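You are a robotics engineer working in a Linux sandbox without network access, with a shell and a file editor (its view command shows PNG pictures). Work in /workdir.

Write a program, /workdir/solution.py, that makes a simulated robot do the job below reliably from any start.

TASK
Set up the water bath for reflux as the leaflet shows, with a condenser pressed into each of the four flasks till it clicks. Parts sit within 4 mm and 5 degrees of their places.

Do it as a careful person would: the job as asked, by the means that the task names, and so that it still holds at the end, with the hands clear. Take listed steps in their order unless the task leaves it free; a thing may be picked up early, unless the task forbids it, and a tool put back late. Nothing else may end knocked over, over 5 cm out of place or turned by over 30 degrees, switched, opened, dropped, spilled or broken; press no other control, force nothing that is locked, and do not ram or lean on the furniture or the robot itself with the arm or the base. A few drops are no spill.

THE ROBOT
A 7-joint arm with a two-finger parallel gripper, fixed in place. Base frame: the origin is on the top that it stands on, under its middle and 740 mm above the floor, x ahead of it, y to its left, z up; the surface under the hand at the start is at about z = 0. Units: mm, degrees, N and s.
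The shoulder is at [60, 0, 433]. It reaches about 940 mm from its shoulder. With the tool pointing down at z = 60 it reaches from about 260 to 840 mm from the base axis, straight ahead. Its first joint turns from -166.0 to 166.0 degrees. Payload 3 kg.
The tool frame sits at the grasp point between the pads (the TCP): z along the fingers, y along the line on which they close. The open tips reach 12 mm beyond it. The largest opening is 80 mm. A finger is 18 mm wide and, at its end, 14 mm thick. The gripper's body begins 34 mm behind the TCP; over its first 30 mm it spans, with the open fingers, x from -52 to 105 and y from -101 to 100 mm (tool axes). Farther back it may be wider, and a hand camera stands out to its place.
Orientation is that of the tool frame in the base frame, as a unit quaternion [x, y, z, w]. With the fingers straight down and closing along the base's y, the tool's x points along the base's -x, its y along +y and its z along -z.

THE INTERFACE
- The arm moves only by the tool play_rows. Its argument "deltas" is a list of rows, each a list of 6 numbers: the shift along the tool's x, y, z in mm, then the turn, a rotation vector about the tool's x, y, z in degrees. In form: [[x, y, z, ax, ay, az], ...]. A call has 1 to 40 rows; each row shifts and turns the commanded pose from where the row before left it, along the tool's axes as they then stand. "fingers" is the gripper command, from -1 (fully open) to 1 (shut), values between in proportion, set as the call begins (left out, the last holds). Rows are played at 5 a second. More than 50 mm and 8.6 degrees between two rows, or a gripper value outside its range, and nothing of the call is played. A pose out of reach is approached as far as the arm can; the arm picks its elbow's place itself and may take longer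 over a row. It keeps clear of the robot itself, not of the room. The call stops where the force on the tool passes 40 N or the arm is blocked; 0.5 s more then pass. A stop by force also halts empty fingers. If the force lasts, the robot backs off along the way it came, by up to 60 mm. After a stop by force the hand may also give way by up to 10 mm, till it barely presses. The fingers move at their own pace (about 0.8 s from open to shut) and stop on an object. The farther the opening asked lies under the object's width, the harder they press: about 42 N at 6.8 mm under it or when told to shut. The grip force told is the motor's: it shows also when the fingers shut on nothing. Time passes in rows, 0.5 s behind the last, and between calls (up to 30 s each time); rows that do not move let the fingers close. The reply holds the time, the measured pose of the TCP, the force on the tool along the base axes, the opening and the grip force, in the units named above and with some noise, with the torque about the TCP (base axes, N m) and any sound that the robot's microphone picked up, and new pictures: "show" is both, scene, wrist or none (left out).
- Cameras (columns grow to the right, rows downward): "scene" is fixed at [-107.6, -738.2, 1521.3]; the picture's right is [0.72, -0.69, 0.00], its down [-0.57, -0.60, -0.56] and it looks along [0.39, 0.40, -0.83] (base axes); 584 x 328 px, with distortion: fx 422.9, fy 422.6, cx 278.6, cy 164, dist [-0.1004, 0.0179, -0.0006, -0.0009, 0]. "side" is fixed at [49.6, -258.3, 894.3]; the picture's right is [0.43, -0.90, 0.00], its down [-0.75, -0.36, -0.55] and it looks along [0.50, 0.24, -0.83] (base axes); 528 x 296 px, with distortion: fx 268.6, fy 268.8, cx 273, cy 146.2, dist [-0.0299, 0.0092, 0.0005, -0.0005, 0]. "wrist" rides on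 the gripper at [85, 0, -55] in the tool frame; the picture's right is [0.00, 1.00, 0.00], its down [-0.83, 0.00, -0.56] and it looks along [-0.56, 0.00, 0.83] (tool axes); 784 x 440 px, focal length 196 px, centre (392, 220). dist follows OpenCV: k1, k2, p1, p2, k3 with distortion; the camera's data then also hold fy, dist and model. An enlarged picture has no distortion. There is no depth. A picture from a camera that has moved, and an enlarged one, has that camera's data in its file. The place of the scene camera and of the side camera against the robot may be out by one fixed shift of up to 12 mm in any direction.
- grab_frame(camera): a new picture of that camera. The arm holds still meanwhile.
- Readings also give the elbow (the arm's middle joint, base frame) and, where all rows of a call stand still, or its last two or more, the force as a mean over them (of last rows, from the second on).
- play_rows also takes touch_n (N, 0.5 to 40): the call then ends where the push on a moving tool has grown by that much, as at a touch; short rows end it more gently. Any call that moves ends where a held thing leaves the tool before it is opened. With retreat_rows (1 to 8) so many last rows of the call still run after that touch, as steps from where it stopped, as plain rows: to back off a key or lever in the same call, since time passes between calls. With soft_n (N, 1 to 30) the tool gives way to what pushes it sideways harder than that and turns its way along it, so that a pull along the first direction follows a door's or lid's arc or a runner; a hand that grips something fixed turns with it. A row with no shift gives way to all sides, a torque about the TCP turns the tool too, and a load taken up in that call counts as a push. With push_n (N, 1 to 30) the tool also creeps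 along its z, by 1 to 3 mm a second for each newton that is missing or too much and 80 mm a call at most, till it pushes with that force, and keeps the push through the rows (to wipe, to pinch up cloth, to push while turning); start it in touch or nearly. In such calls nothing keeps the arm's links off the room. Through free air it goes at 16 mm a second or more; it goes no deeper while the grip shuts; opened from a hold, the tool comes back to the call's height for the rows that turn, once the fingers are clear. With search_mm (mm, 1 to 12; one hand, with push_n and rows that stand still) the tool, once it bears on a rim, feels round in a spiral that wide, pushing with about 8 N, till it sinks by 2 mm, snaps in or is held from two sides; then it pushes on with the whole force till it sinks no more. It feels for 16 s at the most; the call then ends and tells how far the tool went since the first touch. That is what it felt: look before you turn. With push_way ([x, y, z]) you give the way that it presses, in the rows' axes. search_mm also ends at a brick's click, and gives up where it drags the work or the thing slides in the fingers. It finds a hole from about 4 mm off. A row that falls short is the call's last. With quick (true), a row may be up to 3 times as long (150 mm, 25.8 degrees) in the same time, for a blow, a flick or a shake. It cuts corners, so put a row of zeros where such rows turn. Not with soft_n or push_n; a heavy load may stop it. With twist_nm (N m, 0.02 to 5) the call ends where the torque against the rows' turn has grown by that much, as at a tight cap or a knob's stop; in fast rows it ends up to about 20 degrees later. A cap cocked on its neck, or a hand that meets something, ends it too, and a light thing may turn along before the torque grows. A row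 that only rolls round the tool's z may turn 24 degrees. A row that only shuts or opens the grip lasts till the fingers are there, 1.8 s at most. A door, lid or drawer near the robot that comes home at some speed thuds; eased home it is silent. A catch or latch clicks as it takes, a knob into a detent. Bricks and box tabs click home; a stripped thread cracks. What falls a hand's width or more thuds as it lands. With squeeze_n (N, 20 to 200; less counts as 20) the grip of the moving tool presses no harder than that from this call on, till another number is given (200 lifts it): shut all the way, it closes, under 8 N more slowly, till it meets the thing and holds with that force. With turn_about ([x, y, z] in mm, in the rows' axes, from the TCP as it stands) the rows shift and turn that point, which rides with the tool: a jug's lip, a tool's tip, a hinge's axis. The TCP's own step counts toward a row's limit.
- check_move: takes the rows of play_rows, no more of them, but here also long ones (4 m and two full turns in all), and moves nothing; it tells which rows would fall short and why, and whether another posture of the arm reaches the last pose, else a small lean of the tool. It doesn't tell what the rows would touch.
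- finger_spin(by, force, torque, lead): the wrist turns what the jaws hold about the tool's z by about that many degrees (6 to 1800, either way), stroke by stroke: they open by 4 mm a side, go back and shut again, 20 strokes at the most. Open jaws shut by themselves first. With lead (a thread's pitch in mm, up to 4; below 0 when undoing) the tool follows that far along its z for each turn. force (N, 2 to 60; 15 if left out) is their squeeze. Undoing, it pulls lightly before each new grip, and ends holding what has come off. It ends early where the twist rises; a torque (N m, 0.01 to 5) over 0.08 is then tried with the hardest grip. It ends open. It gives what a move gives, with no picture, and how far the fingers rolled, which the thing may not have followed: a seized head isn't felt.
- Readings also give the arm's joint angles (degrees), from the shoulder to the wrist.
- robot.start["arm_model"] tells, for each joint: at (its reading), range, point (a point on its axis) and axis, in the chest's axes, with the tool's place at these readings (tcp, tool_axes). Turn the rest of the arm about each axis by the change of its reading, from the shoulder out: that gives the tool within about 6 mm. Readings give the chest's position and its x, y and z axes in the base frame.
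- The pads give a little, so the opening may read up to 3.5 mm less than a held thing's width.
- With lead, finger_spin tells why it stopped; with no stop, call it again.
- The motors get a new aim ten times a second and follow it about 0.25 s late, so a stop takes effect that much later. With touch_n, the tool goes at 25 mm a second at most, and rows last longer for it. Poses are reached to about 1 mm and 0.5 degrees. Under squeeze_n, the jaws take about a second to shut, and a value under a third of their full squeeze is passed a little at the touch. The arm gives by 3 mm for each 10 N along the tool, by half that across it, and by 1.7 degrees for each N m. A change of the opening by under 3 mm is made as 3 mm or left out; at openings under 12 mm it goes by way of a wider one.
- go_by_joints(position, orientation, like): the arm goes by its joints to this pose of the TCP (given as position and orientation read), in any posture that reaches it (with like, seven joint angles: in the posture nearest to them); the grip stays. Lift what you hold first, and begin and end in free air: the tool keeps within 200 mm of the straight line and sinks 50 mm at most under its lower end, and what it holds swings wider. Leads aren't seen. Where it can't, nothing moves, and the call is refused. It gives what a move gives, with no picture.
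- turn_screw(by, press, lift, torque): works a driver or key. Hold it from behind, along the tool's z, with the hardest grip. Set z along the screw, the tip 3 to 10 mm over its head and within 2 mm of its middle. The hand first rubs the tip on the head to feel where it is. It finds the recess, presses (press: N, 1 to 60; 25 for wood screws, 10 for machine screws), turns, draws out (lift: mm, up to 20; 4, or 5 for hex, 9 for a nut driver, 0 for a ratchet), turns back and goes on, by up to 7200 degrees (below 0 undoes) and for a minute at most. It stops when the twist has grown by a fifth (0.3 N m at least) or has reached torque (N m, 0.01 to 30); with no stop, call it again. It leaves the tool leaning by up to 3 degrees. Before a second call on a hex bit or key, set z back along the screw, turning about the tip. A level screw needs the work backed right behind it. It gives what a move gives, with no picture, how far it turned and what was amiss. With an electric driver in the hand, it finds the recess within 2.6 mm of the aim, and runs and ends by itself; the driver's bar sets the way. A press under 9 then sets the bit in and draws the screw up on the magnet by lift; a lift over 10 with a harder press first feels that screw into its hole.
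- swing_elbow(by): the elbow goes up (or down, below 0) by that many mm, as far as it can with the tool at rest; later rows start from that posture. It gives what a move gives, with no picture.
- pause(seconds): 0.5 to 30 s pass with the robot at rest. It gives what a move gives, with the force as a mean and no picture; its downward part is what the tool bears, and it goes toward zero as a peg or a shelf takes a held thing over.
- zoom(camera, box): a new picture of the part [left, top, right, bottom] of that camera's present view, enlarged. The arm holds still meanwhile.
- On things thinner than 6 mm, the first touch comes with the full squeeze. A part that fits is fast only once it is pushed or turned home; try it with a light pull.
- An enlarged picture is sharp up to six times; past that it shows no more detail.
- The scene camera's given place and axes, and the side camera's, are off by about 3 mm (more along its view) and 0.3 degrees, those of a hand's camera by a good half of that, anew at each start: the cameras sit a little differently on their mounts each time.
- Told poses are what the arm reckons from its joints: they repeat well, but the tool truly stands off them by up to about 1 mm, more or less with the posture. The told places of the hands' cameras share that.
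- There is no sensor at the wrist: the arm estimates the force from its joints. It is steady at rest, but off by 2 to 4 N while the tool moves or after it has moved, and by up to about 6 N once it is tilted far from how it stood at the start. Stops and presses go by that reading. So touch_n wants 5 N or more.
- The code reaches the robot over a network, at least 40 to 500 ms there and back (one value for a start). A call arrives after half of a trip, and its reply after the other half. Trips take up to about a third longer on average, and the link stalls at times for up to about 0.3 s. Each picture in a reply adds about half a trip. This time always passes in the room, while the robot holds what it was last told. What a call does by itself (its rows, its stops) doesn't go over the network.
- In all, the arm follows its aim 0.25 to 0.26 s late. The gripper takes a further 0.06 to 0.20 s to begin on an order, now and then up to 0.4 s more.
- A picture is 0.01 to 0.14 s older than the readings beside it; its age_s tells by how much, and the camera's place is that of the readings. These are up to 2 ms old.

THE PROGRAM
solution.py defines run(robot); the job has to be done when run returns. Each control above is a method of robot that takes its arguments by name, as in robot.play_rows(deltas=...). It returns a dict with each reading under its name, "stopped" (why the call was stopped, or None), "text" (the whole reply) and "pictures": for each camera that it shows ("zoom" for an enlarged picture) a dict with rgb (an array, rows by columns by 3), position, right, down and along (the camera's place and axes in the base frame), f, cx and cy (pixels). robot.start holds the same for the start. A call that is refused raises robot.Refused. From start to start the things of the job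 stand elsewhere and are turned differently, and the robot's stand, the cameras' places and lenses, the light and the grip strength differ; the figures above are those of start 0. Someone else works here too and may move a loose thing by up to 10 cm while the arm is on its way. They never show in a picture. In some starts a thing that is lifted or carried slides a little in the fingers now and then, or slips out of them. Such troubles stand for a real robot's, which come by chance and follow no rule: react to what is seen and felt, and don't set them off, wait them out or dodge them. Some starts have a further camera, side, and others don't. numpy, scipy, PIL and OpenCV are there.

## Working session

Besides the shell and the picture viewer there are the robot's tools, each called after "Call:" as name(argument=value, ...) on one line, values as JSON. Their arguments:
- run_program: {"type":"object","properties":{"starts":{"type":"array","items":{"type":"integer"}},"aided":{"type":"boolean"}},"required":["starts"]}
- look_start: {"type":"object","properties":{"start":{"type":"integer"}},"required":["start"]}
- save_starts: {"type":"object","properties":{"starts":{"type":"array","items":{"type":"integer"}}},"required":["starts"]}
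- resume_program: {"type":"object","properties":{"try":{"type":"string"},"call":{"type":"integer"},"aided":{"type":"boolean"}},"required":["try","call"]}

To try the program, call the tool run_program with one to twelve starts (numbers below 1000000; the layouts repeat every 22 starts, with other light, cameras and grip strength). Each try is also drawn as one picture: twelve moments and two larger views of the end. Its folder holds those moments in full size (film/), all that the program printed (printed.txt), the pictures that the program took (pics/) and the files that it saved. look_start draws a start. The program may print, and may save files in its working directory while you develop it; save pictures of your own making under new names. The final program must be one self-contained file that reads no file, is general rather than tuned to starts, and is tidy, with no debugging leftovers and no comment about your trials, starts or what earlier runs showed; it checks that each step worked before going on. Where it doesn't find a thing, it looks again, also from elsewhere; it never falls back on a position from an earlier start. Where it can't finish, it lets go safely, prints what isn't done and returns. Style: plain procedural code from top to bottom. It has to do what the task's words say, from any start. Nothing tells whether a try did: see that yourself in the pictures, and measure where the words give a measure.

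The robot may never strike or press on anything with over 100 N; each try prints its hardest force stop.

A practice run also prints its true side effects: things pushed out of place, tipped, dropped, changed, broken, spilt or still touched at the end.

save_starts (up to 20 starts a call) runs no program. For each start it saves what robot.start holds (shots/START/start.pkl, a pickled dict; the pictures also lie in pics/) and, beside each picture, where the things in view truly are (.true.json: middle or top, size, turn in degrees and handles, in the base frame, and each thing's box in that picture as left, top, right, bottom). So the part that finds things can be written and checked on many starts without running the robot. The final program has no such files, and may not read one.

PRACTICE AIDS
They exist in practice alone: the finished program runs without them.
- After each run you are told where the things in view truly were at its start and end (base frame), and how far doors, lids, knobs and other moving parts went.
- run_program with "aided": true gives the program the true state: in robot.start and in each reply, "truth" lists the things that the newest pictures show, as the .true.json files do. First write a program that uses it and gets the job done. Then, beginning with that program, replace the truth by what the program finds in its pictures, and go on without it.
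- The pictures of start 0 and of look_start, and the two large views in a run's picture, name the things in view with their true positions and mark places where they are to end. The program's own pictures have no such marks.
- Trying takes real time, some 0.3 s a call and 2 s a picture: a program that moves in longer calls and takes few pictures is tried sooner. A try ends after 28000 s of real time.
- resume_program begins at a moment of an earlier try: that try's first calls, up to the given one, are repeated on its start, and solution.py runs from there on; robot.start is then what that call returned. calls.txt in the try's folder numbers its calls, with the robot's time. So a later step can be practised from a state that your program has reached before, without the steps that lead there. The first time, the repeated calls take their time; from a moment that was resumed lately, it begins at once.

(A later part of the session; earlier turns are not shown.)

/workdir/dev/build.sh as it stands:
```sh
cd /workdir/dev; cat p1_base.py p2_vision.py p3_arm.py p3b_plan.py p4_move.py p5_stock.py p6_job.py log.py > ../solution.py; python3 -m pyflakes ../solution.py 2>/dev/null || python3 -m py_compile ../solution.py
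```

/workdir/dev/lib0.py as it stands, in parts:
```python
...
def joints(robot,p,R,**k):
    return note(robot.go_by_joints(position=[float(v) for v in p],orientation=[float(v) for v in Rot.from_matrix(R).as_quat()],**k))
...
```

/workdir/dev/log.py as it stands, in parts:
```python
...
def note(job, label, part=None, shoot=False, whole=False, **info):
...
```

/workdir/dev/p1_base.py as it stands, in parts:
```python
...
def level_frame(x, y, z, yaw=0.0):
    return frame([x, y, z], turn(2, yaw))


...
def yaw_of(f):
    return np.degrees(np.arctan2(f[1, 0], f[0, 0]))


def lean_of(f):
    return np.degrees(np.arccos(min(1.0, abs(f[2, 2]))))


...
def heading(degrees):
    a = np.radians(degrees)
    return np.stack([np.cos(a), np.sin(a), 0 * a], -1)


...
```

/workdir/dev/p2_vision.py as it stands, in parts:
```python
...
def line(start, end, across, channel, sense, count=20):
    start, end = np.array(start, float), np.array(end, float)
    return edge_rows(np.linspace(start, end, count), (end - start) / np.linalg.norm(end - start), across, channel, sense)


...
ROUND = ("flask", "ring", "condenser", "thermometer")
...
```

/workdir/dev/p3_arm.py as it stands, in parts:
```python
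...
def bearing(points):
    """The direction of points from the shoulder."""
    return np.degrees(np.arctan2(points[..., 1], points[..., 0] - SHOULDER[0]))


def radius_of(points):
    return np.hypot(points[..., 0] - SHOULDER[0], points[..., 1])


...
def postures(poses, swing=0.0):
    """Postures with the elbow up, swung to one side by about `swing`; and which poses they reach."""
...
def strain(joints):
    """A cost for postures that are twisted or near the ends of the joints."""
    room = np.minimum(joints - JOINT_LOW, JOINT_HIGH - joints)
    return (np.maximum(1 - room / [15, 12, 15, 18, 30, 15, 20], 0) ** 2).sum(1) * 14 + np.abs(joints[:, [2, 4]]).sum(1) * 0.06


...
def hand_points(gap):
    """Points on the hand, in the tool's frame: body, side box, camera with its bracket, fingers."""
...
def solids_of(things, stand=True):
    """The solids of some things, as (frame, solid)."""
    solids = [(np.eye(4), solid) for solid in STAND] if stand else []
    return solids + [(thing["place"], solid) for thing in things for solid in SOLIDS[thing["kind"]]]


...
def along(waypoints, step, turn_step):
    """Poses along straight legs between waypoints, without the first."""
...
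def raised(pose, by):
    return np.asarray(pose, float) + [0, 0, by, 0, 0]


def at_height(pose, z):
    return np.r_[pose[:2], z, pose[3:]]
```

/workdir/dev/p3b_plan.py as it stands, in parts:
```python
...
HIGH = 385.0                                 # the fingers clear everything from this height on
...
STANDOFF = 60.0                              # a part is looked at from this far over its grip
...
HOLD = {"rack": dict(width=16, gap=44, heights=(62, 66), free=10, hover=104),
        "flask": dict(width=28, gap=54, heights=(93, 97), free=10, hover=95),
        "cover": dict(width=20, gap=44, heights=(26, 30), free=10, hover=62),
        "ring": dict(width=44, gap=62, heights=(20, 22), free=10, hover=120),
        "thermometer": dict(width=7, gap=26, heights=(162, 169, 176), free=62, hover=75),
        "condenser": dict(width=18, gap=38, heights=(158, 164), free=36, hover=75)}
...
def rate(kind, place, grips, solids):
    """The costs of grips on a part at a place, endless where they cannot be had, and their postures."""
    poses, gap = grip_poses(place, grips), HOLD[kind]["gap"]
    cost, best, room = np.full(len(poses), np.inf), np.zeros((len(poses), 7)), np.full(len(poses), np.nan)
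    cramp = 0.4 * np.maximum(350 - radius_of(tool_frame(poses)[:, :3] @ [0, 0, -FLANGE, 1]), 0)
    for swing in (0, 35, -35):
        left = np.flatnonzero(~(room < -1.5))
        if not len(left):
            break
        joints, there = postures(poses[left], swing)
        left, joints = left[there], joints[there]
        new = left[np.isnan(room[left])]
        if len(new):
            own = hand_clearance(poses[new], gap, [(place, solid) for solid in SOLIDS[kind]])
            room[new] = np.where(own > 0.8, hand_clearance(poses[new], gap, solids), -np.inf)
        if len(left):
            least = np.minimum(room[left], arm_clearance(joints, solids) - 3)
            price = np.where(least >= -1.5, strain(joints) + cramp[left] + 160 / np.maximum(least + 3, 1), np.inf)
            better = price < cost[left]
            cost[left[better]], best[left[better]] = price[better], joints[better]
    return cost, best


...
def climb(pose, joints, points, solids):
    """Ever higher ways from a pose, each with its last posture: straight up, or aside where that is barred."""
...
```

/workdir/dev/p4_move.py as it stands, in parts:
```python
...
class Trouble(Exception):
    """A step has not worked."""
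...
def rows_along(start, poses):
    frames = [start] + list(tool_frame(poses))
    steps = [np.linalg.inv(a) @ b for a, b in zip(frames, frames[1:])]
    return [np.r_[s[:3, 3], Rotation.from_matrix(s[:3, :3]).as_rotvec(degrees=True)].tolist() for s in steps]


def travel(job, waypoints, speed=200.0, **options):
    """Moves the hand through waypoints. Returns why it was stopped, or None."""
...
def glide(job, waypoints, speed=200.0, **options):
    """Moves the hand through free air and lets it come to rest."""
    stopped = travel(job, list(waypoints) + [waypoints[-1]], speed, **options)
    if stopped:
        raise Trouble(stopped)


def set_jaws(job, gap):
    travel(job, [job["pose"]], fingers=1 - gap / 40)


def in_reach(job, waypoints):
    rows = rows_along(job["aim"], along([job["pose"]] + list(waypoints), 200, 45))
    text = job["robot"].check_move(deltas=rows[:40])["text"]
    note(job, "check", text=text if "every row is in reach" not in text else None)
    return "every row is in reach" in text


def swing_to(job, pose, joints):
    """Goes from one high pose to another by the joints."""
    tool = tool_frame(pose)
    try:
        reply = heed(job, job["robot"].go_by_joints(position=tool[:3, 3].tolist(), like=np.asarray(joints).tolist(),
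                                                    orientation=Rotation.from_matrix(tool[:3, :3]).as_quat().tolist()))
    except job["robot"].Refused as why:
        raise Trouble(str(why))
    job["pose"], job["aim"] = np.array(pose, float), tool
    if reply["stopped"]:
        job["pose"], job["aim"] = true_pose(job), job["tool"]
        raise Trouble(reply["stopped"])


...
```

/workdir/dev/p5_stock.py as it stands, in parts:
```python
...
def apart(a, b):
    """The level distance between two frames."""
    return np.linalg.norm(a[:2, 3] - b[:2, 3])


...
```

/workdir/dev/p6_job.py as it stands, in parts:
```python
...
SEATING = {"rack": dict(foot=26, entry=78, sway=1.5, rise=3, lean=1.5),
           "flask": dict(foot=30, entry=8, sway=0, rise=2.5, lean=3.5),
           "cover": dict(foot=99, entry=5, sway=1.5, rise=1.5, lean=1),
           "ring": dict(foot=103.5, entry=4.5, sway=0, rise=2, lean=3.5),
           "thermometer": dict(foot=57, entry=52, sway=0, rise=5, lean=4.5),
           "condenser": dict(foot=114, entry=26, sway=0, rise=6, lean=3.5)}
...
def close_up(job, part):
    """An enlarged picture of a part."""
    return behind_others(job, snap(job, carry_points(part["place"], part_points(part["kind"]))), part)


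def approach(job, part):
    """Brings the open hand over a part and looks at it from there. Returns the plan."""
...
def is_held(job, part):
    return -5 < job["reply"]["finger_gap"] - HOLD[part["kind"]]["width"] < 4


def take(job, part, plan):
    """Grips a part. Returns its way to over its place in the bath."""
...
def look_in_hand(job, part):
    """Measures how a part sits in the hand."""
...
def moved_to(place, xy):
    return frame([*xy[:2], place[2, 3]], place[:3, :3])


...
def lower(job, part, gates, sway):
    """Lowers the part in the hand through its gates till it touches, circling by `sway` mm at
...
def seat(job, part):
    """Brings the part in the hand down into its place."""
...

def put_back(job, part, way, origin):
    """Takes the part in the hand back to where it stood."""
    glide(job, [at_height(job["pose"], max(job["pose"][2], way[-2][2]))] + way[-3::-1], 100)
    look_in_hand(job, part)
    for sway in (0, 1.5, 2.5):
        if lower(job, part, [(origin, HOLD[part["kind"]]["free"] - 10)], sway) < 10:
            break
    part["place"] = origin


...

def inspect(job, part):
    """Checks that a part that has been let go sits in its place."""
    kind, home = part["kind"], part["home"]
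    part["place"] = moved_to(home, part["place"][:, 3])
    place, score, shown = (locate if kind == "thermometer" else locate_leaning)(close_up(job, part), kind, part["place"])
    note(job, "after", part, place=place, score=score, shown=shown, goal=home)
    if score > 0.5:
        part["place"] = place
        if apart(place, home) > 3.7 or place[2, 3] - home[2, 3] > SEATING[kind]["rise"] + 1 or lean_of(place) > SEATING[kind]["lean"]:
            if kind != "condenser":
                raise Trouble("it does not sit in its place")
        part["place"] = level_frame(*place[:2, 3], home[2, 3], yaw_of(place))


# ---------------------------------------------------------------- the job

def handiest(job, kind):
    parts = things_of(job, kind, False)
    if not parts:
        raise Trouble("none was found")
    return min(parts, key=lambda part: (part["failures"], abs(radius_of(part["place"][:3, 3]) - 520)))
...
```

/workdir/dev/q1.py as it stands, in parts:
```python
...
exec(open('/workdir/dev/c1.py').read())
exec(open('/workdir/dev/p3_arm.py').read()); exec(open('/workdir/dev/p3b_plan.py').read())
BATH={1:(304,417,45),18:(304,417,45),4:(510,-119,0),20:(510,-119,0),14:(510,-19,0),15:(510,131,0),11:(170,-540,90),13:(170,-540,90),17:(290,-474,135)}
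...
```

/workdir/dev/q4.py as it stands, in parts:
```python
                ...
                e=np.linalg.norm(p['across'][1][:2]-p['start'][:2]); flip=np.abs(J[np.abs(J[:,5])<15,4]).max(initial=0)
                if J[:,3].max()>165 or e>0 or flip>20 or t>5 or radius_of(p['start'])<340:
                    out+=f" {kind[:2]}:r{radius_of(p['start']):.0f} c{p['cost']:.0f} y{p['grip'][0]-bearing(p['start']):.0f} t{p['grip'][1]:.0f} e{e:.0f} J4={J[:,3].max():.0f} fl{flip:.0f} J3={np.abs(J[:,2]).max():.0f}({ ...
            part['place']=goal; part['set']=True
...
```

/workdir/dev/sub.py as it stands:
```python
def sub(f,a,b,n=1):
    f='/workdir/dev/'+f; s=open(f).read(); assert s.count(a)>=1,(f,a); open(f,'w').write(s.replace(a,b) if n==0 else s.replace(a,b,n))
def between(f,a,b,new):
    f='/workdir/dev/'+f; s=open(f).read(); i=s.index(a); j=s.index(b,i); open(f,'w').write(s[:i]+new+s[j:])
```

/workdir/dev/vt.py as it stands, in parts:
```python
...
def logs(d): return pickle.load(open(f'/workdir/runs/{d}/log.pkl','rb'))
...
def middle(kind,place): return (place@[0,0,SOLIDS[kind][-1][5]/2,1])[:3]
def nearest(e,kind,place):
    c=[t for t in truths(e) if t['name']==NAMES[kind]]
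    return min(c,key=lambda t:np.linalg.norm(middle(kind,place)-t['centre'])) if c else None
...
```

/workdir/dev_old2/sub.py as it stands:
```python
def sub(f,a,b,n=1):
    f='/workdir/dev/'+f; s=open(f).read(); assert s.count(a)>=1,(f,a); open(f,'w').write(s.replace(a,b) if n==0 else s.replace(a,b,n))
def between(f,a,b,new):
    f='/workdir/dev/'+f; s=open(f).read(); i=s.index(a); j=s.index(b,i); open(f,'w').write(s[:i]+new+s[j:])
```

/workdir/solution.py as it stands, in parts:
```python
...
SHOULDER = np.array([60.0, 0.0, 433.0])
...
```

```bash
cd /workdir; export OMP_NUM_THREADS=1 OPENBLAS_NUM_THREADS=1; cat > dev/r4.py <<'E'
exec(open('/workdir/dev/vt.py').read())
for d in sorted(glob.glob('/workdir/runs/'+sys.argv[1])):
    L=logs(d.split('/')[-1]); g=None
    for e in L:
        if e['label']=='grip': g=e; h=None
        if e['label']=='hand' and h is None: h=e
        if e['label']=='down' and g is not None:
            if max(abs(h['joints'][4]),abs(e['joints'][4]))>30 or abs(e['joints'][2])>45 or (g['pose'][4]>18 and radius_of(g['pose'])>800):
                print(d[-11:],e['part']['kind'][:5],'r%d y%d t%d'%(radius_of(g['pose']),g['pose'][3]-bearing(g['pose']),g['pose'][4]),'->r%d y%d'%(radius_of(e['pose']),e['pose'][3]-bearing(e['pose'])),*[np.round(x['joints']).astype(int).tolist() for x in (g,h,e)],'elb',round(e['reply']['elbow'][2]))
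            g=None
E
python3 dev/r4.py '01[56]*'
```

```text
015_start22 flask r843 y9 t19 ->r421 y33 [-7, 81, 2, 42, 2, 39, -12] [-17, 4, 39, 156, 59, 7, -85] [-34, 40, 55, 148, 65, -22, -106] elb 647
015_start22 flask r854 y27 t30 ->r404 y51 [-7, 82, 13, 43, 8, 30, -42] [-87, 20, 89, 159, 56, 6, -113] [-66, 47, 62, 154, 47, -17, -121] elb 619
015_start33 cover r826 y-14 t19 ->r550 y-11 [-70, 90, -6, 35, 0, 37, 19] [-67, 23, -11, 138, -3, 0, 17] [-69, 33, -9, 135, -2, -6, 16] elb 654
015_start35 flask r200 y3 t-33 ->r503 y-44 [-35, 19, -1, 165, -2, 30, 0] [-67, 27, -24, 116, 31, 72, 18] [-69, 39, -20, 113, 37, 64, 13] elb 630
015_start35 conde r280 y-14 t0 ->r518 y-15 [-153, -44, 88, 170, 78, 46, -35] [-153, 6, 81, 130, -8, 49, 21] [-135, 19, 62, 132, -25, 42, 33] elb 720
015_start35 conde r235 y0 t-14 ->r502 y-14 [-145, -37, 80, 172, 56, 50, -38] [-149, 13, 67, 122, -8, 67, 21] [-139, 21, 57, 125, -16, 58, 26] elb 711
015_start40 flask r876 y3 t41 ->r429 y51 [41, 89, 4, 38, -1, 12, -6] [-40, 44, 67, 160, -32, -3, -56] [-18, 51, 45, 153, -31, -15, -62] elb 585
015_start40 therm r861 y-2 t19 ->r508 y-3 [56, 76, 0, 38, -2, 47, 4] [58, 0, 10, 148, -4, 13, 6] [65, 12, 1, 147, -14, 2, 14] elb 725
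016_start33 flask r223 y176 t23 ->r502 y129 [-37, 17, -3, 167, 9, 18, -184] [-63, 22, -25, 124, 30, 58, -156] [-66, 34, -20, 121, 38, 50, -162] elb 651
016_start33 cover r825 y-14 t19 ->r549 y-11 [-70, 90, -6, 35, 0, 37, 19] [-66, 23, -12, 138, -3, 1, 17] [-69, 33, -8, 135, -2, -6, 16] elb 654
016_start45 flask r855 y3 t23 ->r450 y33 [49, 85, 2, 36, -1, 36, -4] [8, 13, 62, 154, 51, 1, -83] [17, 38, 49, 149, 41, -19, -86] elb 647
016_start45 flask r863 y3 t27 ->r426 y45 [39, 86, 4, 35, -2, 31, -4] [-19, 13, 75, 155, 65, 8, -110] [-9, 47, 62, 150, 56, -20, -119] elb 619
016_start46 flask r860 y-3 t27 ->r422 y75 [2, 83, -2, 41, 0, 29, 4] [-72, 23, 78, 154, 13, 20, -100] [-46, 36, 49, 150, 6, 7, -101] elb 657
016_start46 flask r862 y3 t27 ->r402 y51 [-8, 84, 3, 39, -1, 30, -4] [-90, 22, 88, 163, 25, 3, -87] [-59, 39, 53, 158, 22, -14, -93] elb 648
016_start46 cover r210 y14 t-14 ->r457 y-11 [18, 40, -4, 154, 96, 5, -87] [66, 29, -55, 134, 36, 50, -16] [60, 38, -46, 131, 46, 46, -22] elb 645
016_start46 therm r856 y-15 t19 ->r476 y-2 [18, 74, -3, 42, -3, 46, 19] [18, -5, 1, 154, -4, 13, 6] [20, 8, -3, 153, -12, 0, 13] elb 734
016_start47 rack r267 y-44 t-7 ->r267 y-44 [31, 33, 22, 152, 100, -6, -46] [25, 35, 22, 143, 139, -12, -93] [28, 36, 20, 142, 138, -10, -92] elb 641
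016_start49 rack r270 y149 t7 ->r457 y182 [39, 29, -7, 164, -40, -8, -122] [-33, 18, 41, 140, -22, 35, -166] [-22, 35, 26, 135, -40, 25, -154] elb 650
016_start49 flask r831 y15 t14 ->r425 y29 [-8, 81, 2, 39, 2, 46, -18] [-5, 3, 26, 158, 33, 9, -59] [-9, 26, 30, 152, 38, -9, -68] elb 686
016_start49 flask r853 y9 t23 ->r407 y51 [-1, 83, 3, 39, 2, 35, -12] [-43, 2, 50, 156, 66, 17, -112] [-52, 38, 57, 147, 77, -12, -138] elb 654
016_start50 flask r866 y21 t30 ->r420 y63 [4, 93, 11, 24, 5, 36, -32] [-72, 23, 80, 157, 31, 12, -104] [-49, 40, 54, 153, 25, -3, -108] elb 644
016_start50 flask r872 y3 t33 ->r399 y51 [-1, 90, 2, 32, 1, 26, -5] [-92, 31, 84, 164, 18, -1, -87] [-68, 46, 55, 159, 14, -16, -95] elb 618
016_start51 rack r262 y149 t7 ->r458 y180 [39, 32, -11, 156, -84, -7, -84] [-45, 22, 51, 140, -30, 37, -158] [-31, 38, 34, 133, -48, 30, -148] elb 638
016_start51 flask r829 y15 t14 ->r426 y30 [-9, 80, 1, 42, 3, 44, -18] [-4, 3, 25, 157, 34, 9, -60] [-10, 26, 30, 152, 37, -9, -68] elb 685
016_start51 flask r861 y8 t27 ->r408 y51 [-1, 85, 4, 37, 3, 31, -14] [-87, 20, 88, 161, 40, 4, -98] [-60, 41, 56, 156, 33, -14, -103] elb 643
016_start52 flask r841 y-9 t19 ->r420 y32 [7, 80, -2, 43, -1, 38, 11] [-14, 4, 36, 156, 58, 8, -85] [-34, 40, 55, 148, 64, -21, -106] elb 647
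016_start52 flask r867 y3 t30 ->r404 y51 [-2, 87, 2, 35, 0, 28, -4] [-62, 2, 67, 156, 80, 21, -128] [-48, 34, 50, 142, 108, 1, -171] elb 666
016_start53 flask r848 y3 t19 ->r422 y33 [2, 84, 0, 35, 1, 41, -4] [-14, 4, 36, 156, 60, 8, -86] [-35, 40, 56, 148, 65, -22, -107] elb 644
016_start53 flask r871 y3 t37 ->r405 y51 [-8, 86, 2, 41, 1, 16, -6] [-93, 37, 73, 165, -20, -3, -62] [-68, 47, 46, 158, -19, -17, -71] elb 607
016_start53 cover r191 y14 t-14 ->r458 y-12 [26, 41, -12, 156, 104, 12, -90] [67, 30, -56, 133, 38, 50, -15] [60, 39, -47, 131, 47, 46, -21] elb 644
016_start53 therm r874 y2 t27 ->r475 y3 [12, 73, -1, 46, 3, 35, -5] [18, -6, 3, 157, 16, 1, -16] [23, 12, 8, 140, 107, -6, -100] elb 726
016_start54 flask r862 y3 t33 ->r425 y62 [-8, 84, 18, 45, -28, 21, 8] [-53, 9, 65, 152, 64, 25, -128] [-44, 38, 54, 147, 61, 3, -138] elb 654
016_start54 flask r868 y3 t33 ->r404 y51 [-6, 86, 1, 39, 3, 22, -6] [-92, 31, 83, 164, 16, -1, -86] [-68, 46, 55, 158, 13, -16, -93] elb 619
016_start54 cover r222 y14 t-14 ->r457 y-1 [-36, 38, 12, 155, -93, 16, 59] [-35, 23, 43, 135, -23, 45, 18] [-28, 32, 35, 133, -31, 39, 23] elb 665
016_start54 therm r890 y-15 t33 ->r483 y176 [19, 79, -10, 38, -2, 32, 22] [-28, 26, 51, 112, -14, 86, -165] [-24, 34, 46, 113, -20, 79, -162] elb 663
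016_start58 flask r860 y15 t27 ->r411 y62 [-10, 86, 6, 36, 4, 33, -22] [-79, 4, 68, 155, 61, 24, -123] [-67, 34, 53, 151, 50, -1, -126] elb 665
016_start58 flask r876 y-2 t41 ->r402 y-51 [-12, 88, -4, 39, 0, 12, 6] [103, 43, -67, 163, 41, -3, 50] [78, 50, -41, 156, 39, -18, 58] elb 589
016_start58 cover r222 y44 t-14 ->r451 y0 [-29, 39, 0, 165, 29, -14, -55] [48, 24, -48, 136, 27, 46, -19] [42, 34, -40, 133, 36, 40, -25] elb 660
016_start58 ring r383 y60 t13 ->r411 y59 [-55, 45, 20, 150, 3, -17, -78] [-125, 9, 112, 158, 12, 20, -75] [-135, -31, 133, 146, 89, 32, -131] elb 674
016_start58 therm r868 y-14 t23 ->r454 y-2 [7, 75, -5, 41, -3, 42, 19] [8, -10, -2, 160, -9, 7, 10] [13, 7, -17, 153, -60, -6, 53] elb 738
```

```bash
cd /workdir; python3 - <<'E'
exec(open('/workdir/dev/sub.py').read())
sub('p3b_plan.py','''            price = np.where(least >= -1.5, strain(joints) + cramp[left] + 160 / np.maximum(least + 3, 1), np.inf)
''','''            price = strain(joints) + cramp[left] + 0.02 * np.abs(poses[left, 4]) * np.maximum(25 - joints[:, 5], 0)
            price = np.where(least >= -1.5, price + 160 / np.maximum(least + 3, 1), np.inf)
''')
sub('q4.py','''y{p['grip'][0]-bearing(p['start']):.0f} t''','''y{p['grip'][0]-bearing(p['start']):.0f}>{p['across'][-1][3]-bearing(p['across'][-1]):.0f} t''')
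sub('q4.py','''or radius_of(p['start'])<340:''','''or np.abs(J[:,2]).max()>50:''')
E
export OMP_NUM_THREADS=1 OPENBLAS_NUM_THREADS=1; (python3 dev/q4.py 0 1 2 3 4 5 6 7 8 9 10 > v/a.txt 2>&1 &  python3 dev/q4.py 11 12 13 14 15 16 17 18 19 20 21 > v/b.txt 2>&1; wait); cat v/a.txt v/b.txt
```

```text
0: ra:r273 c41 y0>32 t-14 e0 J4=170 fl0 J3=12(2s); fl:r842 c37 y9>142 t19 e0 J4=140 fl0 J3=57(1s); fl:r854 c46 y27>88 t27 e0 J4=151 fl0 J3=55(2s); co:r219 c56 y189>169 t37 e0 J4=164 fl0 J3=10(11s);
1: ra:r318 c27 y150>175 t0 e0 J4=171 fl0 J3=11(1s); fl:r617 c16 y0>45 t0 e5 J4=130 fl0 J3=13(1s); fl:r856 c45 y3>136 t23 e0 J4=133 fl0 J3=59(1s); fl:r865 c43 y3>82 t30 e0 J4=151 fl0 J3=91(2s); co:r239 c47 y183>162 t33 e0 J4=163 fl0 J3=10(10s);
2: ra:r314 c29 y-90>-62 t0 e15 J4=171 fl2 J3=14(1s); fl:r862 c46 y-3>142 t27 e0 J4=135 fl0 J3=72(2s); fl:r863 c42 y3>88 t30 e0 J4=153 fl0 J3=96(2s); co:r212 c69 y15>-12 t-33 e0 J4=168 fl0 J3=37(13s);
3: fl:r859 c40 y3>88 t27 e0 J4=153 fl0 J3=106(2s); co:r205 c62 y189>170 t37 e0 J4=166 fl0 J3=8(13s); th:r886 c67 y3>177 t30 e0 J4=116 fl0 J3=50(4s);
4: ra:r251 c54 y3>9 t-23 e15 J4=170 fl3 J3=2(10s); fl:r859 c51 y27>75 t30 e0 J4=149 fl0 J3=59(3s); fl:r876 c70 y183>98 t-37 e0 J4=154 fl6 J3=98(5s); co:r297 c39 y147>106 t19 e0 J4=163 fl19 J3=65(4s);
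5: ra:r273 c41 y0>31 t-14 e0 J4=170 fl0 J3=14(2s); fl:r855 c38 y3>129 t23 e0 J4=144 fl0 J3=59(2s); co:r180 c74 y189>169 t37 e0 J4=170 fl0 J3=37(13s);
6: ra:r295 c37 y-15>17 t-7 e0 J4=171 fl7 J3=8(2s); fl:r865 c49 y21>69 t33 e0 J4=156 fl0 J3=98(4s); fl:r870 c49 y3>88 t33 e0 J4=153 fl6 J3=92(2s); co:r216 c55 y183>169 t33 e0 J4=167 fl0 J3=34(13s);
7: ra:r264 c42 y-3>27 t-23 e0 J4=165 fl0 J3=16(4s); fl:r861 c40 y9>135 t27 e0 J4=140 fl0 J3=66(2s); co:r214 c60 y195>167 t33 e0 J4=167 fl0 J3=39(13s);
8: ra:r272 c42 y-3>35 t-19 e0 J4=166 fl3 J3=15(3s); fl:r846 c36 y-3>141 t19 e0 J4=141 fl0 J3=56(2s); fl:r867 c45 y3>88 t30 e0 J4=153 fl0 J3=96(2s); co:r223 c64 y3>-10 t-30 e0 J4=167 fl0 J3=38(13s);
9: ra:r275 c40 y0>26 t-14 e0 J4=169 fl0 J3=12(2s); fl:r848 c43 y3>142 t19 e0 J4=140 fl0 J3=55(1s); fl:r871 c50 y3>88 t33 e0 J4=153 fl5 J3=91(2s); co:r193 c69 y195>168 t33 e0 J4=171 fl0 J3=40(12s); ri:r382 c53 y105>150 t14 e0 J4=156 fl20 J3=81(8s);
10: ra:r306 c33 y-90>-62 t0 e5 J4=171 fl1 J3=15(1s); fl:r862 c48 y3>69 t30 e0 J4=156 fl0 J3=110(3s); fl:r869 c47 y3>88 t33 e0 J4=153 fl5 J3=91(2s); co:r223 c66 y9>-7 t-30 e0 J4=168 fl0 J3=37(13s); th:r890 c98 y-15>177 t33 e0 J4=112 fl0 J3=55(3s);
11: fl:r405 c32 y15>45 t0 e5 J4=156 fl0 J3=3(1s); fl:r287 c41 y30>30 t-14 e0 J4=168 fl0 J3=31(1s); fl:r222 c46 y177>135 t30 e0 J4=168 fl0 J3=21(4s); ri:r565 c48 y-105>-75 t7 e0 J4=124 fl0 J3=34(6s); ri:r667 c58 y-99>-81 t19 e0 J4=138 fl0 J3=55(11s); th:r198 c108 y165>177 t30 e0 J4=171 fl0 J3=62(5s); co:r347 c18 y15>45 t0 e0 J4=166 fl0 J3=1(0s); co:r297 c37 y0>0 t-7 e0 J4=170 fl0 J3=8(0s); co:r248 c43 y177>129 t23 e0 J4=168 fl0 J3=1(1s);
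12: ra:r252 c46 y-3>38 t-27 e0 J4=164 fl0 J3=14(6s); fl:r849 c42 y3>141 t23 e0 J4=138 fl0 J3=64(2s); fl:r855 c41 y3>88 t23 e0 J4=152 fl0 J3=61(1s); co:r196 c67 y189>166 t37 e0 J4=168 fl0 J3=9(12s); ri:r513 c53 y105>153 t23 e5 J4=128 fl0 J3=30(9s);
13: fl:r321 c29 y45>45 t0 e0 J4=171 fl0 J3=25(1s); fl:r305 c33 y0>45 t-7 e0 J4=169 fl0 J3=5(1s); fl:r201 c52 y183>81 t37 e0 J4=167 fl0 J3=25(6s); th:r194 c80 y49>3 t-56 e0 J4=162 fl0 J3=9(6s); co:r327 c31 y150>135 t0 e0 J4=169 fl0 J3=7(0s); co:r282 c37 y0>0 t-14 e0 J4=168 fl0 J3=8(0s); co:r237 c44 y177>129 t27 e0 J4=167 fl0 J3=2(2s);
14: ra:r244 c51 y-3>34 t-30 e0 J4=164 fl0 J3=9(9s); fl:r856 c47 y15>100 t27 e0 J4=148 fl0 J3=61(3s); fl:r878 c74 y177>86 t-37 e0 J4=150 fl3 J3=88(5s); co:r229 c55 y183>138 t33 e0 J4=164 fl0 J3=19(11s); ri:r385 c53 y123>147 t23 e5 J4=148 fl0 J3=13(8s);
15: ra:r285 c35 y0>45 t-14 e0 J4=168 fl2 J3=17(2s); fl:r862 c44 y3>82 t27 e0 J4=153 fl0 J3=104(2s); co:r210 c62 y183>160 t37 e0 J4=165 fl0 J3=6(13s); th:r889 c90 y-9>177 t30 e0 J4=110 fl0 J3=53(4s);
16: ra:r277 c39 y0>33 t-14 e0 J4=169 fl0 J3=15(2s); fl:r854 c44 y3>142 t23 e0 J4=137 fl0 J3=66(2s); fl:r855 c42 y3>88 t23 e0 J4=152 fl0 J3=57(1s); co:r182 c74 y183>168 t37 e0 J4=170 fl0 J3=34(13s);
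17: fl:r309 c34 y-30>-45 t-7 e0 J4=169 fl16 J3=14(1s); fl:r240 c45 y177>159 t23 e5 J4=169 fl0 J3=11(3s); fl:r228 c53 y183>69 t30 e0 J4=167 fl0 J3=12(8s); ri:r331 c36 y180>180 t0 e0 J4=169 fl2 J3=10(1s); ri:r275 c55 y159>177 t23 e0 J4=164 fl19 J3=5(10s); th:r318 c37 y-90>-90 t0 e0 J4=171 fl0 J3=21(1s); co:r350 c14 y150>150 t0 e0 J4=165 fl0 J3=20(0s);
18: ra:r306 c34 y150>179 t0 e0 J4=170 fl0 J3=10(2s); fl:r856 c45 y15>136 t27 e0 J4=130 fl0 J3=60(2s); fl:r877 c62 y3>82 t37 e0 J4=151 fl5 J3=92(5s); co:r239 c47 y183>164 t30 e0 J4=165 fl0 J3=11(9s);
19: ra:r269 c43 y-3>20 t-19 e0 J4=167 fl3 J3=15(3s); fl:r853 c39 y3>88 t23 e0 J4=152 fl0 J3=56(2s); co:r210 c67 y189>165 t37 e0 J4=165 fl0 J3=9(12s);
20: ra:r214 c63 y-3>7 t-33 e0 J4=167 fl0 J3=5(13s); fl:r861 c46 y27>75 t33 e0 J4=150 fl0 J3=97(3s); fl:r863 c45 y3>64 t30 e0 J4=160 fl27 J3=114(2s); co:r270 c45 y153>104 t27 e0 J4=162 fl0 J3=18(6s);
21: ra:r262 c43 y-3>35 t-23 e0 J4=165 fl0 J3=14(4s); fl:r844 c35 y3>141 t19 e0 J4=141 fl0 J3=60(1s); fl:r853 c33 y3>129 t23 e0 J4=144 fl0 J3=58(2s); co:r212 c59 y195>170 t33 e0 J4=168 fl0 J3=40(12s);
```

```bash
cd /workdir; export OMP_NUM_THREADS=1 OPENBLAS_NUM_THREADS=1; cat > dev/r5.py <<'E'
exec(open('/workdir/dev/vt.py').read())
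from collections import defaultdict
S=defaultdict(list)
for d in sorted(glob.glob('/workdir/runs/'+sys.argv[1])):
    for e in logs(d.split('/')[-1]):
        if e['label'] in('after','hover','hand','sight') :
            k=e['part']['kind']; t=nearest(e,k,e['place'])
            err=middle(k,e['place'])-t['centre'] if t else np.full(3,np.nan)
            if e['label']=='hover' and np.linalg.norm(err)>20: continue
            S[e['label'],k].append((e['score'],e['shown'],np.hypot(*err[:2]),abs(err[2]),d[-11:],e['n']))
for k in sorted(S):
    a=np.array([x[:4] for x in S[k]]); lo=sorted(S[k])[:3]; w=max(S[k],key=lambda x:x[2])
    print('%-6s %-11s n=%3d score med %.2f low %s | exy med %.1f max %.1f(%s:%d) ez max %.1f'%(*k,len(a),np.median(a[:,0]),' '.join('%.2f(%s:%d)'%(x[0],x[4][-2:],x[5]) for x in lo),np.nanmedian(a[:,2]),np.nanmax(a[:,2]),w[4][-2:],w[5],np.nanmax(a[:,3])))
E
python3 dev/r5.py '016*'
```

```text
after  condenser   n= 40 score med 0.78 low 0.67(46:460) 0.69(46:428) 0.70(46:363) | exy med 1.4 max 2.7(46:395) ez max 0.0
after  cover       n= 10 score med 0.90 low 0.81(50:206) 0.88(33:177) 0.89(52:183) | exy med 1.1 max 3.0(49:169) ez max 0.0
after  flask       n= 42 score med 0.81 low 0.67(33:131) 0.68(53:100) 0.73(52:114) | exy med 1.0 max 3.3(50:163) ez max 0.0
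after  rack        n= 10 score med 0.87 low 0.84(53:54) 0.85(49:54) 0.85(33:54) | exy med 0.7 max 2.5(49:54) ez max 0.0
after  ring        n= 40 score med 0.83 low 0.73(58:260) 0.77(53:195) 0.77(33:255) | exy med 1.0 max 2.0(46:229) ez max 0.0
after  thermometer n= 10 score med 0.83 low 0.82(50:331) 0.82(54:302) 0.82(52:310) | exy med 1.0 max 2.1(46:330) ez max 0.5
hand   condenser   n= 40 score med 0.83 low 0.69(53:309) 0.69(46:442) 0.72(52:388) | exy med 1.2 max 2.7(46:409) ez max 1.9
hand   cover       n= 20 score med 0.91 low 0.85(53:164) 0.86(50:201) 0.86(50:197) | exy med 1.3 max 3.3(50:201) ez max 1.2
hand   flask       n= 42 score med 0.81 low 0.57(53:137) 0.57(58:151) 0.69(46:148) | exy med 1.1 max 2.1(49:114) ez max 3.0
hand   rack        n= 21 score med 0.76 low 0.61(58:50) 0.66(33:44) 0.67(54:44) | exy med 0.9 max 2.3(49:44) ez max 0.6
hand   ring        n= 40 score med 0.88 low 0.75(49:183) 0.76(46:295) 0.78(33:191) | exy med 0.8 max 2.0(50:297) ez max 0.6
hand   thermometer n= 10 score med 0.92 low 0.85(53:286) 0.86(45:289) 0.86(54:293) | exy med 0.7 max 1.8(46:321) ez max 1.3
hover  condenser   n= 40 score med 0.77 low 0.60(33:345) 0.60(46:338) 0.62(51:299) | exy med 1.3 max 2.7(49:406) ez max 0.0
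hover  cover       n= 10 score med 0.99 low 0.92(45:157) 0.93(50:191) 0.95(49:154) | exy med 1.3 max 3.0(50:191) ez max 0.0
hover  flask       n= 42 score med 0.86 low 0.70(50:59) 0.74(50:168) 0.76(49:62) | exy med 1.0 max 2.4(50:105) ez max 0.0
hover  rack        n= 15 score med 0.86 low 0.77(33:38) 0.80(49:38) 0.81(51:35) | exy med 1.0 max 2.0(49:38) ez max 0.0
hover  ring        n= 40 score med 0.92 low 0.83(52:217) 0.84(53:254) 0.84(58:268) | exy med 1.0 max 2.3(46:237) ez max 0.5
hover  thermometer n= 10 score med 0.94 low 0.91(50:316) 0.92(33:289) 0.94(53:280) | exy med 1.0 max 1.7(46:315) ez max 0.5
sight  cover       n= 40 score med 0.73 low 0.56(58:275) 0.56(49:269) 0.58(53:261) | exy med 1.1 max 2.4(50:273) ez max 0.0
sight  flask       n= 80 score med 0.85 low 0.58(46:378) 0.62(46:345) 0.65(50:443) | exy med 0.9 max 4.1(50:443) ez max 0.0
sight  rack        n= 42 score med 0.88 low 0.63(46:172) 0.64(58:129) 0.65(53:138) | exy med 1.6 max 3.9(46:149) ez max 0.0
```

```bash
cd /workdir; python3 - <<'E'
exec(open('/workdir/dev/sub.py').read())
between('p4_move.py','def set_jaws(','def in_reach(','''def set_jaws(job, gap):
    """A jolt can halt the fingers, so the order is repeated till it has run through."""
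    for _ in range(3):
        if not travel(job, [job["pose"]], fingers=1 - gap / 40):
            return


''')
between('p4_move.py','def in_reach(','def swing_to(','''def in_reach(job, waypoints):
    rows = rows_along(job["aim"], along([job["pose"]] + list(waypoints), 70, 20))
    text = job["robot"].check_move(deltas=rows[:40])["text"]
    note(job, "check", text=text if "every row is in reach" not in text else None)
    return "every row is in reach" in text


''')
between('p6_job.py','def put_back(','def inspect(','''def carry(job, part, way, trail):
    """Frees the part in the hand gently, lifts it and takes it across. Notes each waypoint reached in `trail`."""
    for i, pose in enumerate(way):
        if i == len(way) - 2 and part["kind"] not in ROUND:
            look_in_hand(job, part)
            if lean_of(part["place"]) > 4:
                raise Trouble("it hangs askew")
        if not np.allclose(pose, job["pose"]):
            glide(job, [pose], 40 if i < 3 else 130)
        trail.append(pose)


def put_back(job, part, trail, origin):
    """Takes the part in the hand back the way it came."""
    glide(job, [at_height(job["pose"], max(job["pose"][2], trail[-1][2]))] + trail[:1:-1], 100)
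    look_in_hand(job, part)
    for sway in (0, 1.5, 2.5):
        if lower(job, part, [(origin, HOLD[part["kind"]]["free"] - 10)], sway) < 10:
            break
    part["place"] = origin


def let_go(job, part):
    set_jaws(job, HOLD[part["kind"]]["gap"])
    glide(job, [raised(job["pose"], STANDOFF)], 80)


def rise(job):
    """Takes the hand up to where it clears everything, by the joints if the arm cannot follow a line."""
    if job["pose"][2] < HIGH:
        points, solids = hand_points(job["reply"]["finger_gap"]), solids_of(job["things"])
        ways = (way for way, _ in climb(job["pose"], job["joints"], points, solids) if way[-1][2] >= HIGH)
        way = next(ways, [at_height(job["pose"], HIGH)])
        if travel(job, way + way[-1:]):
            ahead = bearing(job["pose"])
            pose = np.r_[SHOULDER[:2] + np.clip(radius_of(job["pose"]), 400, 700) * heading(ahead)[:2], HIGH + 40, ahead, 0]
            swing_to(job, pose, postures(pose[None])[0][0])


def move_part(job, part):
    plan = approach(job, part)
    stood, trail = part["place"], []
    try:
        carry(job, part, take(job, part, plan), trail)
        seat(job, part)
    except Trouble as trouble:
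        note(job, "TROUBLE", part, text=str(trouble), shoot=True, whole=True)
        if len(trail) > 1 and is_held(job, part):
            put_back(job, part, trail, moved_to(stood, stood[:2, 3] + (trail[1] - trail[0])[:2]))
        raise
    finally:
        let_go(job, part)


''')
between('p6_job.py','def inspect(','# ---------------------------------------------------------------- the job','''def inspect(job, part):
    """Checks that a part that has been let go sits in its place. Looks again from higher up before it doubts."""
    kind, home = part["kind"], part["home"]
    guess = moved_to(home, part["place"][:, 3])
    for look in range(2):
        if look:
            glide(job, [raised(job["pose"], 40)], 80)
        part["place"] = guess
        place, score, _ = (locate if kind == "thermometer" else locate_leaning)(close_up(job, part), kind, guess)
        note(job, "after", part, place=place, score=score, goal=home)
        if score > 0.45:
            part["place"] = place
            low, upright = place[2, 3] - home[2, 3] < SEATING[kind]["rise"] + 1, lean_of(place) < SEATING[kind]["lean"]
            if low and upright and apart(place, home) < 3.7:
                part["place"] = level_frame(*place[:2, 3], home[2, 3], yaw_of(place))
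                return
    raise Trouble("it does not sit in its place")


''')
E
grep -n "condenser" dev/p6_job.py; grep -h " after condenser" runs/016*/log.txt | sed 's/.*togoal//' | awk '{print $1,$2}' | tr -d '[],' | awk '{printf "%.1f ", sqrt($1*$1+$2*$2)}'; echo; grep -h " after flask" runs/016*/log.txt | sed 's/.*togoal//' | awk '{print $1,$2}' | tr -d '[],' | awk '{printf "%.1f ", sqrt($1*$1+$2*$2)}'; echo;  grep -h " after ring" runs/016*/log.txt | sed 's/.*togoal//' | awk '{print $1,$2}' | tr -d '[],' | awk '{printf "%.1f ", sqrt($1*$1+$2*$2)}'; echo; grep -h " after thermo" runs/016*/log.txt | cut -c1-170; grep -h -E " (press|set|after) cond" runs/016_start46/log.txt | cut -c1-200 | head -24
```

```text
10:           "condenser": dict(foot=114, entry=26, sway=0, rise=6, lean=3.5)}
95:    if kind in ("flask", "condenser"):
97:    gates = [] if kind == "condenser" else [(goal, entry)]
98:    if kind in ("ring", "condenser"):
145:    """Presses a condenser down, step by step and without dragging its flask, till it clicks.
173:        if short < SEATING[kind]["rise"] + 0.4 * attempt and (kind != "condenser" or press_home(job, part, goal)):
289:                        ("thermometer", [PORT]), ("condenser", seats)):
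0.2 1.0 1.6 0.2 1.2 2.4 0.6 1.5 1.4 0.9 0.3 0.8 1.7 1.1 1.1 0.8 1.2 0.7 1.6 1.2 1.6 0.2 1.3 0.5 2.4 1.1 1.4 1.5 1.1 0.2 1.9 0.8 0.6 0.9 1.6 0.5 0.3 1.3 1.1 1.4 
1.5 0.9 1.3 1.6 1.6 1.4 1.5 1.5 1.3 0.9 2.1 3.0 2.1 1.3 3.2 2.9 1.2 1.4 4.4 1.3 6.1 1.4 2.3 1.0 3.4 1.4 1.8 0.6 1.6 2.0 1.1 0.4 1.4 1.6 1.3 0.8 2.0 2.2 1.3 0.8 1.6 1.0 
3.0 0.5 0.7 0.9 0.9 1.7 1.1 1.5 1.4 0.9 2.5 1.2 1.6 2.2 1.0 1.0 0.3 1.8 0.8 1.1 1.2 0.4 0.9 0.9 2.9 1.5 1.6 1.2 1.0 0.4 0.7 1.0 1.0 0.4 1.5 1.1 2.3 1.4 1.8 1.2 
304  555s after thermometer true[94, -539, 148] tilt0 err[0.9, -0.6, -0.5] lean 0.0 moved[0.4, -0.7, 0.0] togoal[0.5, 1.1, 0.0] score=0.84 shown=1.0
298  459s after thermometer true[250, 472, 148] tilt0 err[-0.8, -0.8, -0.5] lean 0.0 moved[-0.2, -1.5, 0.0] togoal[0.2, 0.2, 0.0] score=0.83 shown=1.0
330  538s after thermometer true[510, 156, 148] tilt0 err[0.1, 2.1, -0.5] lean 0.0 moved[-0.5, -0.3, 0.0] togoal[0.3, 0.6, 0.0] score=0.83 shown=1.0
302  548s after thermometer true[510, 156, 148] tilt0 err[-1.3, -0.6, -0.5] lean 0.0 moved[-0.8, -0.8, 0.0] togoal[0.2, -0.3, 0.0] score=0.83 shown=1.0
331  550s after thermometer true[510, 157, 148] tilt0 err[-0.2, -0.5, -0.5] lean 0.0 moved[-0.7, -0.1, 0.0] togoal[0.8, 0.1, 0.0] score=0.82 shown=1.0
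291  531s after thermometer true[510, 156, 148] tilt0 err[0.7, -0.4, -0.5] lean 0.0 moved[0.1, -0.3, 0.0] togoal[0.4, -0.0, 0.0] score=0.83 shown=1.0
310  647s after thermometer true[511, 158, 148] tilt0 err[0.9, 0.3, -0.5] lean 0.0 moved[0.2, -0.6, 0.0] togoal[1.0, 1.3, 0.0] score=0.82 shown=1.0
295  533s after thermometer true[510, 155, 148] tilt0 err[1.3, 0.5, -0.5] lean 0.0 moved[0.2, -0.0, 0.0] togoal[0.8, -0.3, 0.0] score=0.83 shown=1.0
302  597s after thermometer true[511, 156, 148] tilt0 err[-0.1, 0.1, -0.5] lean 0.0 moved[-0.4, -0.1, 0.0] togoal[0.2, 0.1, 0.0] score=0.82 shown=1.0
308  527s after thermometer true[510, 56, 148] tilt0 err[-0.0, -0.1, -0.5] lean 0.0 moved[-1.8, -0.2, 0.0] togoal[0.4, 0.1, 0.0] score=0.85 shown=1.0
352  568s press condenser lean 0.2 togoal[-0.7, 0.1, -0.3] gap 19.4 F[-1.0, 0.0, 2.0] lag[0.2, 0.2, 1.1] clicks=0.0 drift=[0.0, 0.0, 0.0, 0.0, 0.0]
353  569s press condenser lean 0.2 togoal[-0.4, 0.2, -0.4] gap 19.4 F[-1.0, 0.0, 4.0] lag[0.7, 0.5, 2.2] clicks=0.0 drift=[0.0, 0.0, -0.0, 0.0, -0.0]
354  570s press condenser lean 0.0 togoal[-0.1, 0.1, -0.4] gap 19.4 F[-1.0, 0.0, 6.0] lag[0.7, 0.6, 3.4] clicks=0.0 drift=[0.0, 0.0, -0.0, 0.0, -0.0]
355  571s press condenser lean 0.1 togoal[0.0, 0.4, -0.5] gap 19.4 F[-1.0, 0.0, 8.0] lag[0.8, 0.8, 4.5] clicks=0.0 drift=[0.0, 0.0, -0.0, 0.0, -0.0]
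356  572s press condenser lean 0.5 togoal[-0.2, 0.5, -0.8] gap 19.4 F[-1.0, 1.0, 11.0] lag[2.1, 1.0, 5.4] clicks=0.0 drift=[0.0, 0.0, -0.0, 0.0, -0.0]
357  573s press condenser lean 0.3 togoal[-0.4, 0.4, -1.5] gap 19.4 F[-1.0, 0.0, 10.0] lag[1.9, 0.9, 5.9] clicks=1.0 drift=[1.0, 0.0, -0.0, 0.0, 0.0]
360  576s set condenser true[555, 125, 202] tilt0 err[-0.7, -0.4, -1.5] lean 0.3 togoal[0.0, -0.6, -1.5] gap 19.4 F[-0.0, 0.0, -0.0] lag[0.0, 0.0, 0.0]
363  579s after condenser true[555, 125, 202] tilt0 err[-0.3, -0.5, -0.0] lean 0.0 moved[1.0, -0.7, 0.0] togoal[1.3, -0.6, 0.0] score=0.7 shown=1.0
385  608s press condenser lean 0.3 togoal[-0.5, 0.2, 0.3] gap 19.7 F[0.0, -0.0, 2.0] lag[0.2, 0.1, 1.1] clicks=0.0 drift=[0.0, 0.0, 0.0, 0.0, 0.0]
386  609s press condenser lean 0.2 togoal[-0.8, -0.1, 0.2] gap 19.7 F[1.0, 0.0, 4.0] lag[0.2, -0.4, 2.2] clicks=0.0 drift=[0.0, 0.0, -0.0, 0.0, 0.0]
387  610s press condenser lean 0.3 togoal[-0.7, -0.0, 0.1] gap 19.7 F[0.0, -1.0, 7.0] lag[0.2, -0.4, 3.3] clicks=0.0 drift=[0.0, -0.0, -0.0, -0.0, 0.0]
388  611s press condenser lean 0.3 togoal[-0.1, 0.2, 0.3] gap 19.7 F[-1.0, -0.0, 9.0] lag[0.8, -0.3, 4.7] clicks=0.0 drift=[0.0, -0.0, -0.0, -0.0, -0.0]
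389  612s press condenser lean 0.2 togoal[-0.4, 0.6, -0.9] gap 19.7 F[-1.0, 0.0, 11.0] lag[1.2, -0.4, 4.7] clicks=1.0 drift=[0.0, 0.0, -0.0, 0.0, 0.0]
392  615s set condenser true[554, 37, 202] tilt0 err[-0.4, 0.4, -0.6] lean 0.3 togoal[0.7, -0.2, -0.6] gap 19.7 F[-0.0, -0.0, 0.0] lag[0.0, 0.0, 0.0]
395  618s after condenser true[554, 36, 202] tilt0 err[-2.2, 1.6, -0.0] lean 0.0 moved[-0.9, 0.3, 0.0] togoal[-0.7, 0.5, 0.0] score=0.74 shown=1.0
417  649s press condenser lean 0.4 togoal[-0.4, 2.9, 1.1] gap 19.7 F[-1.0, -0.0, 2.0] lag[0.3, 0.1, 1.1] clicks=0.0 drift=[0.0, 0.0, 0.0, 0.0, 0.0]
418  650s press condenser lean 0.4 togoal[-0.5, 2.9, 1.0] gap 19.7 F[-1.0, -1.0, 4.0] lag[0.4, 0.2, 2.2] clicks=0.0 drift=[0.0, 0.0, -0.0, -0.0, -0.0]
419  651s press condenser lean 0.2 togoal[-0.2, 2.7, 1.0] gap 19.7 F[-1.0, -0.0, 8.0] lag[0.2, 0.1, 3.4] clicks=0.0 drift=[0.0, 0.0, -0.0, -0.0, -0.0]
420  652s press condenser lean 0.4 togoal[-0.1, 2.8, 0.9] gap 19.7 F[-2.0, -1.0, 10.0] lag[0.8, 0.1, 4.5] clicks=0.0 drift=[-0.0, -0.0, -0.0, 0.0, 0.0]
421  653s press condenser lean 0.2 togoal[0.3, 2.7, 0.8] gap 19.7 F[-1.0, -1.0, 12.0] lag[1.0, -0.0, 5.6] clicks=0.0 drift=[0.0, 0.0, -0.0, -0.0, -0.0]
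422  654s press condenser lean 0.2 togoal[0.4, 2.7, 0.1] gap 19.7 F[-2.0, -1.0, 13.0] lag[1.4, 0.2, 6.1] clicks=1.0 drift=[0.0, -0.0, -0.0, 0.0, 0.0]
425  657s set condenser true[468, 125, 202] tilt1 err[-1.6, 1.3, 0.1] lean 0.3 togoal[0.3, -0.0, 0.1] gap 19.7 F[-2.0, 0.0, -0.0] lag[0.0, 0.0, 0.0]
428  659s after condenser true[467, 124, 202] tilt0 err[-1.2, 2.0, -0.0] lean 0.0 moved[0.0, -0.2, 0.0] togoal[0.3, -0.0, 0.0] score=0.69 shown=1.0
450  692s press condenser lean 0.4 togoal[0.2, 1.4, 1.5] gap 19.7 F[-1.0, 0.0, 2.0] lag[0.1, 0.0, 1.1] clicks=0.0 drift=[0.0, 0.0, 0.0, 0.0, 0.0]
```

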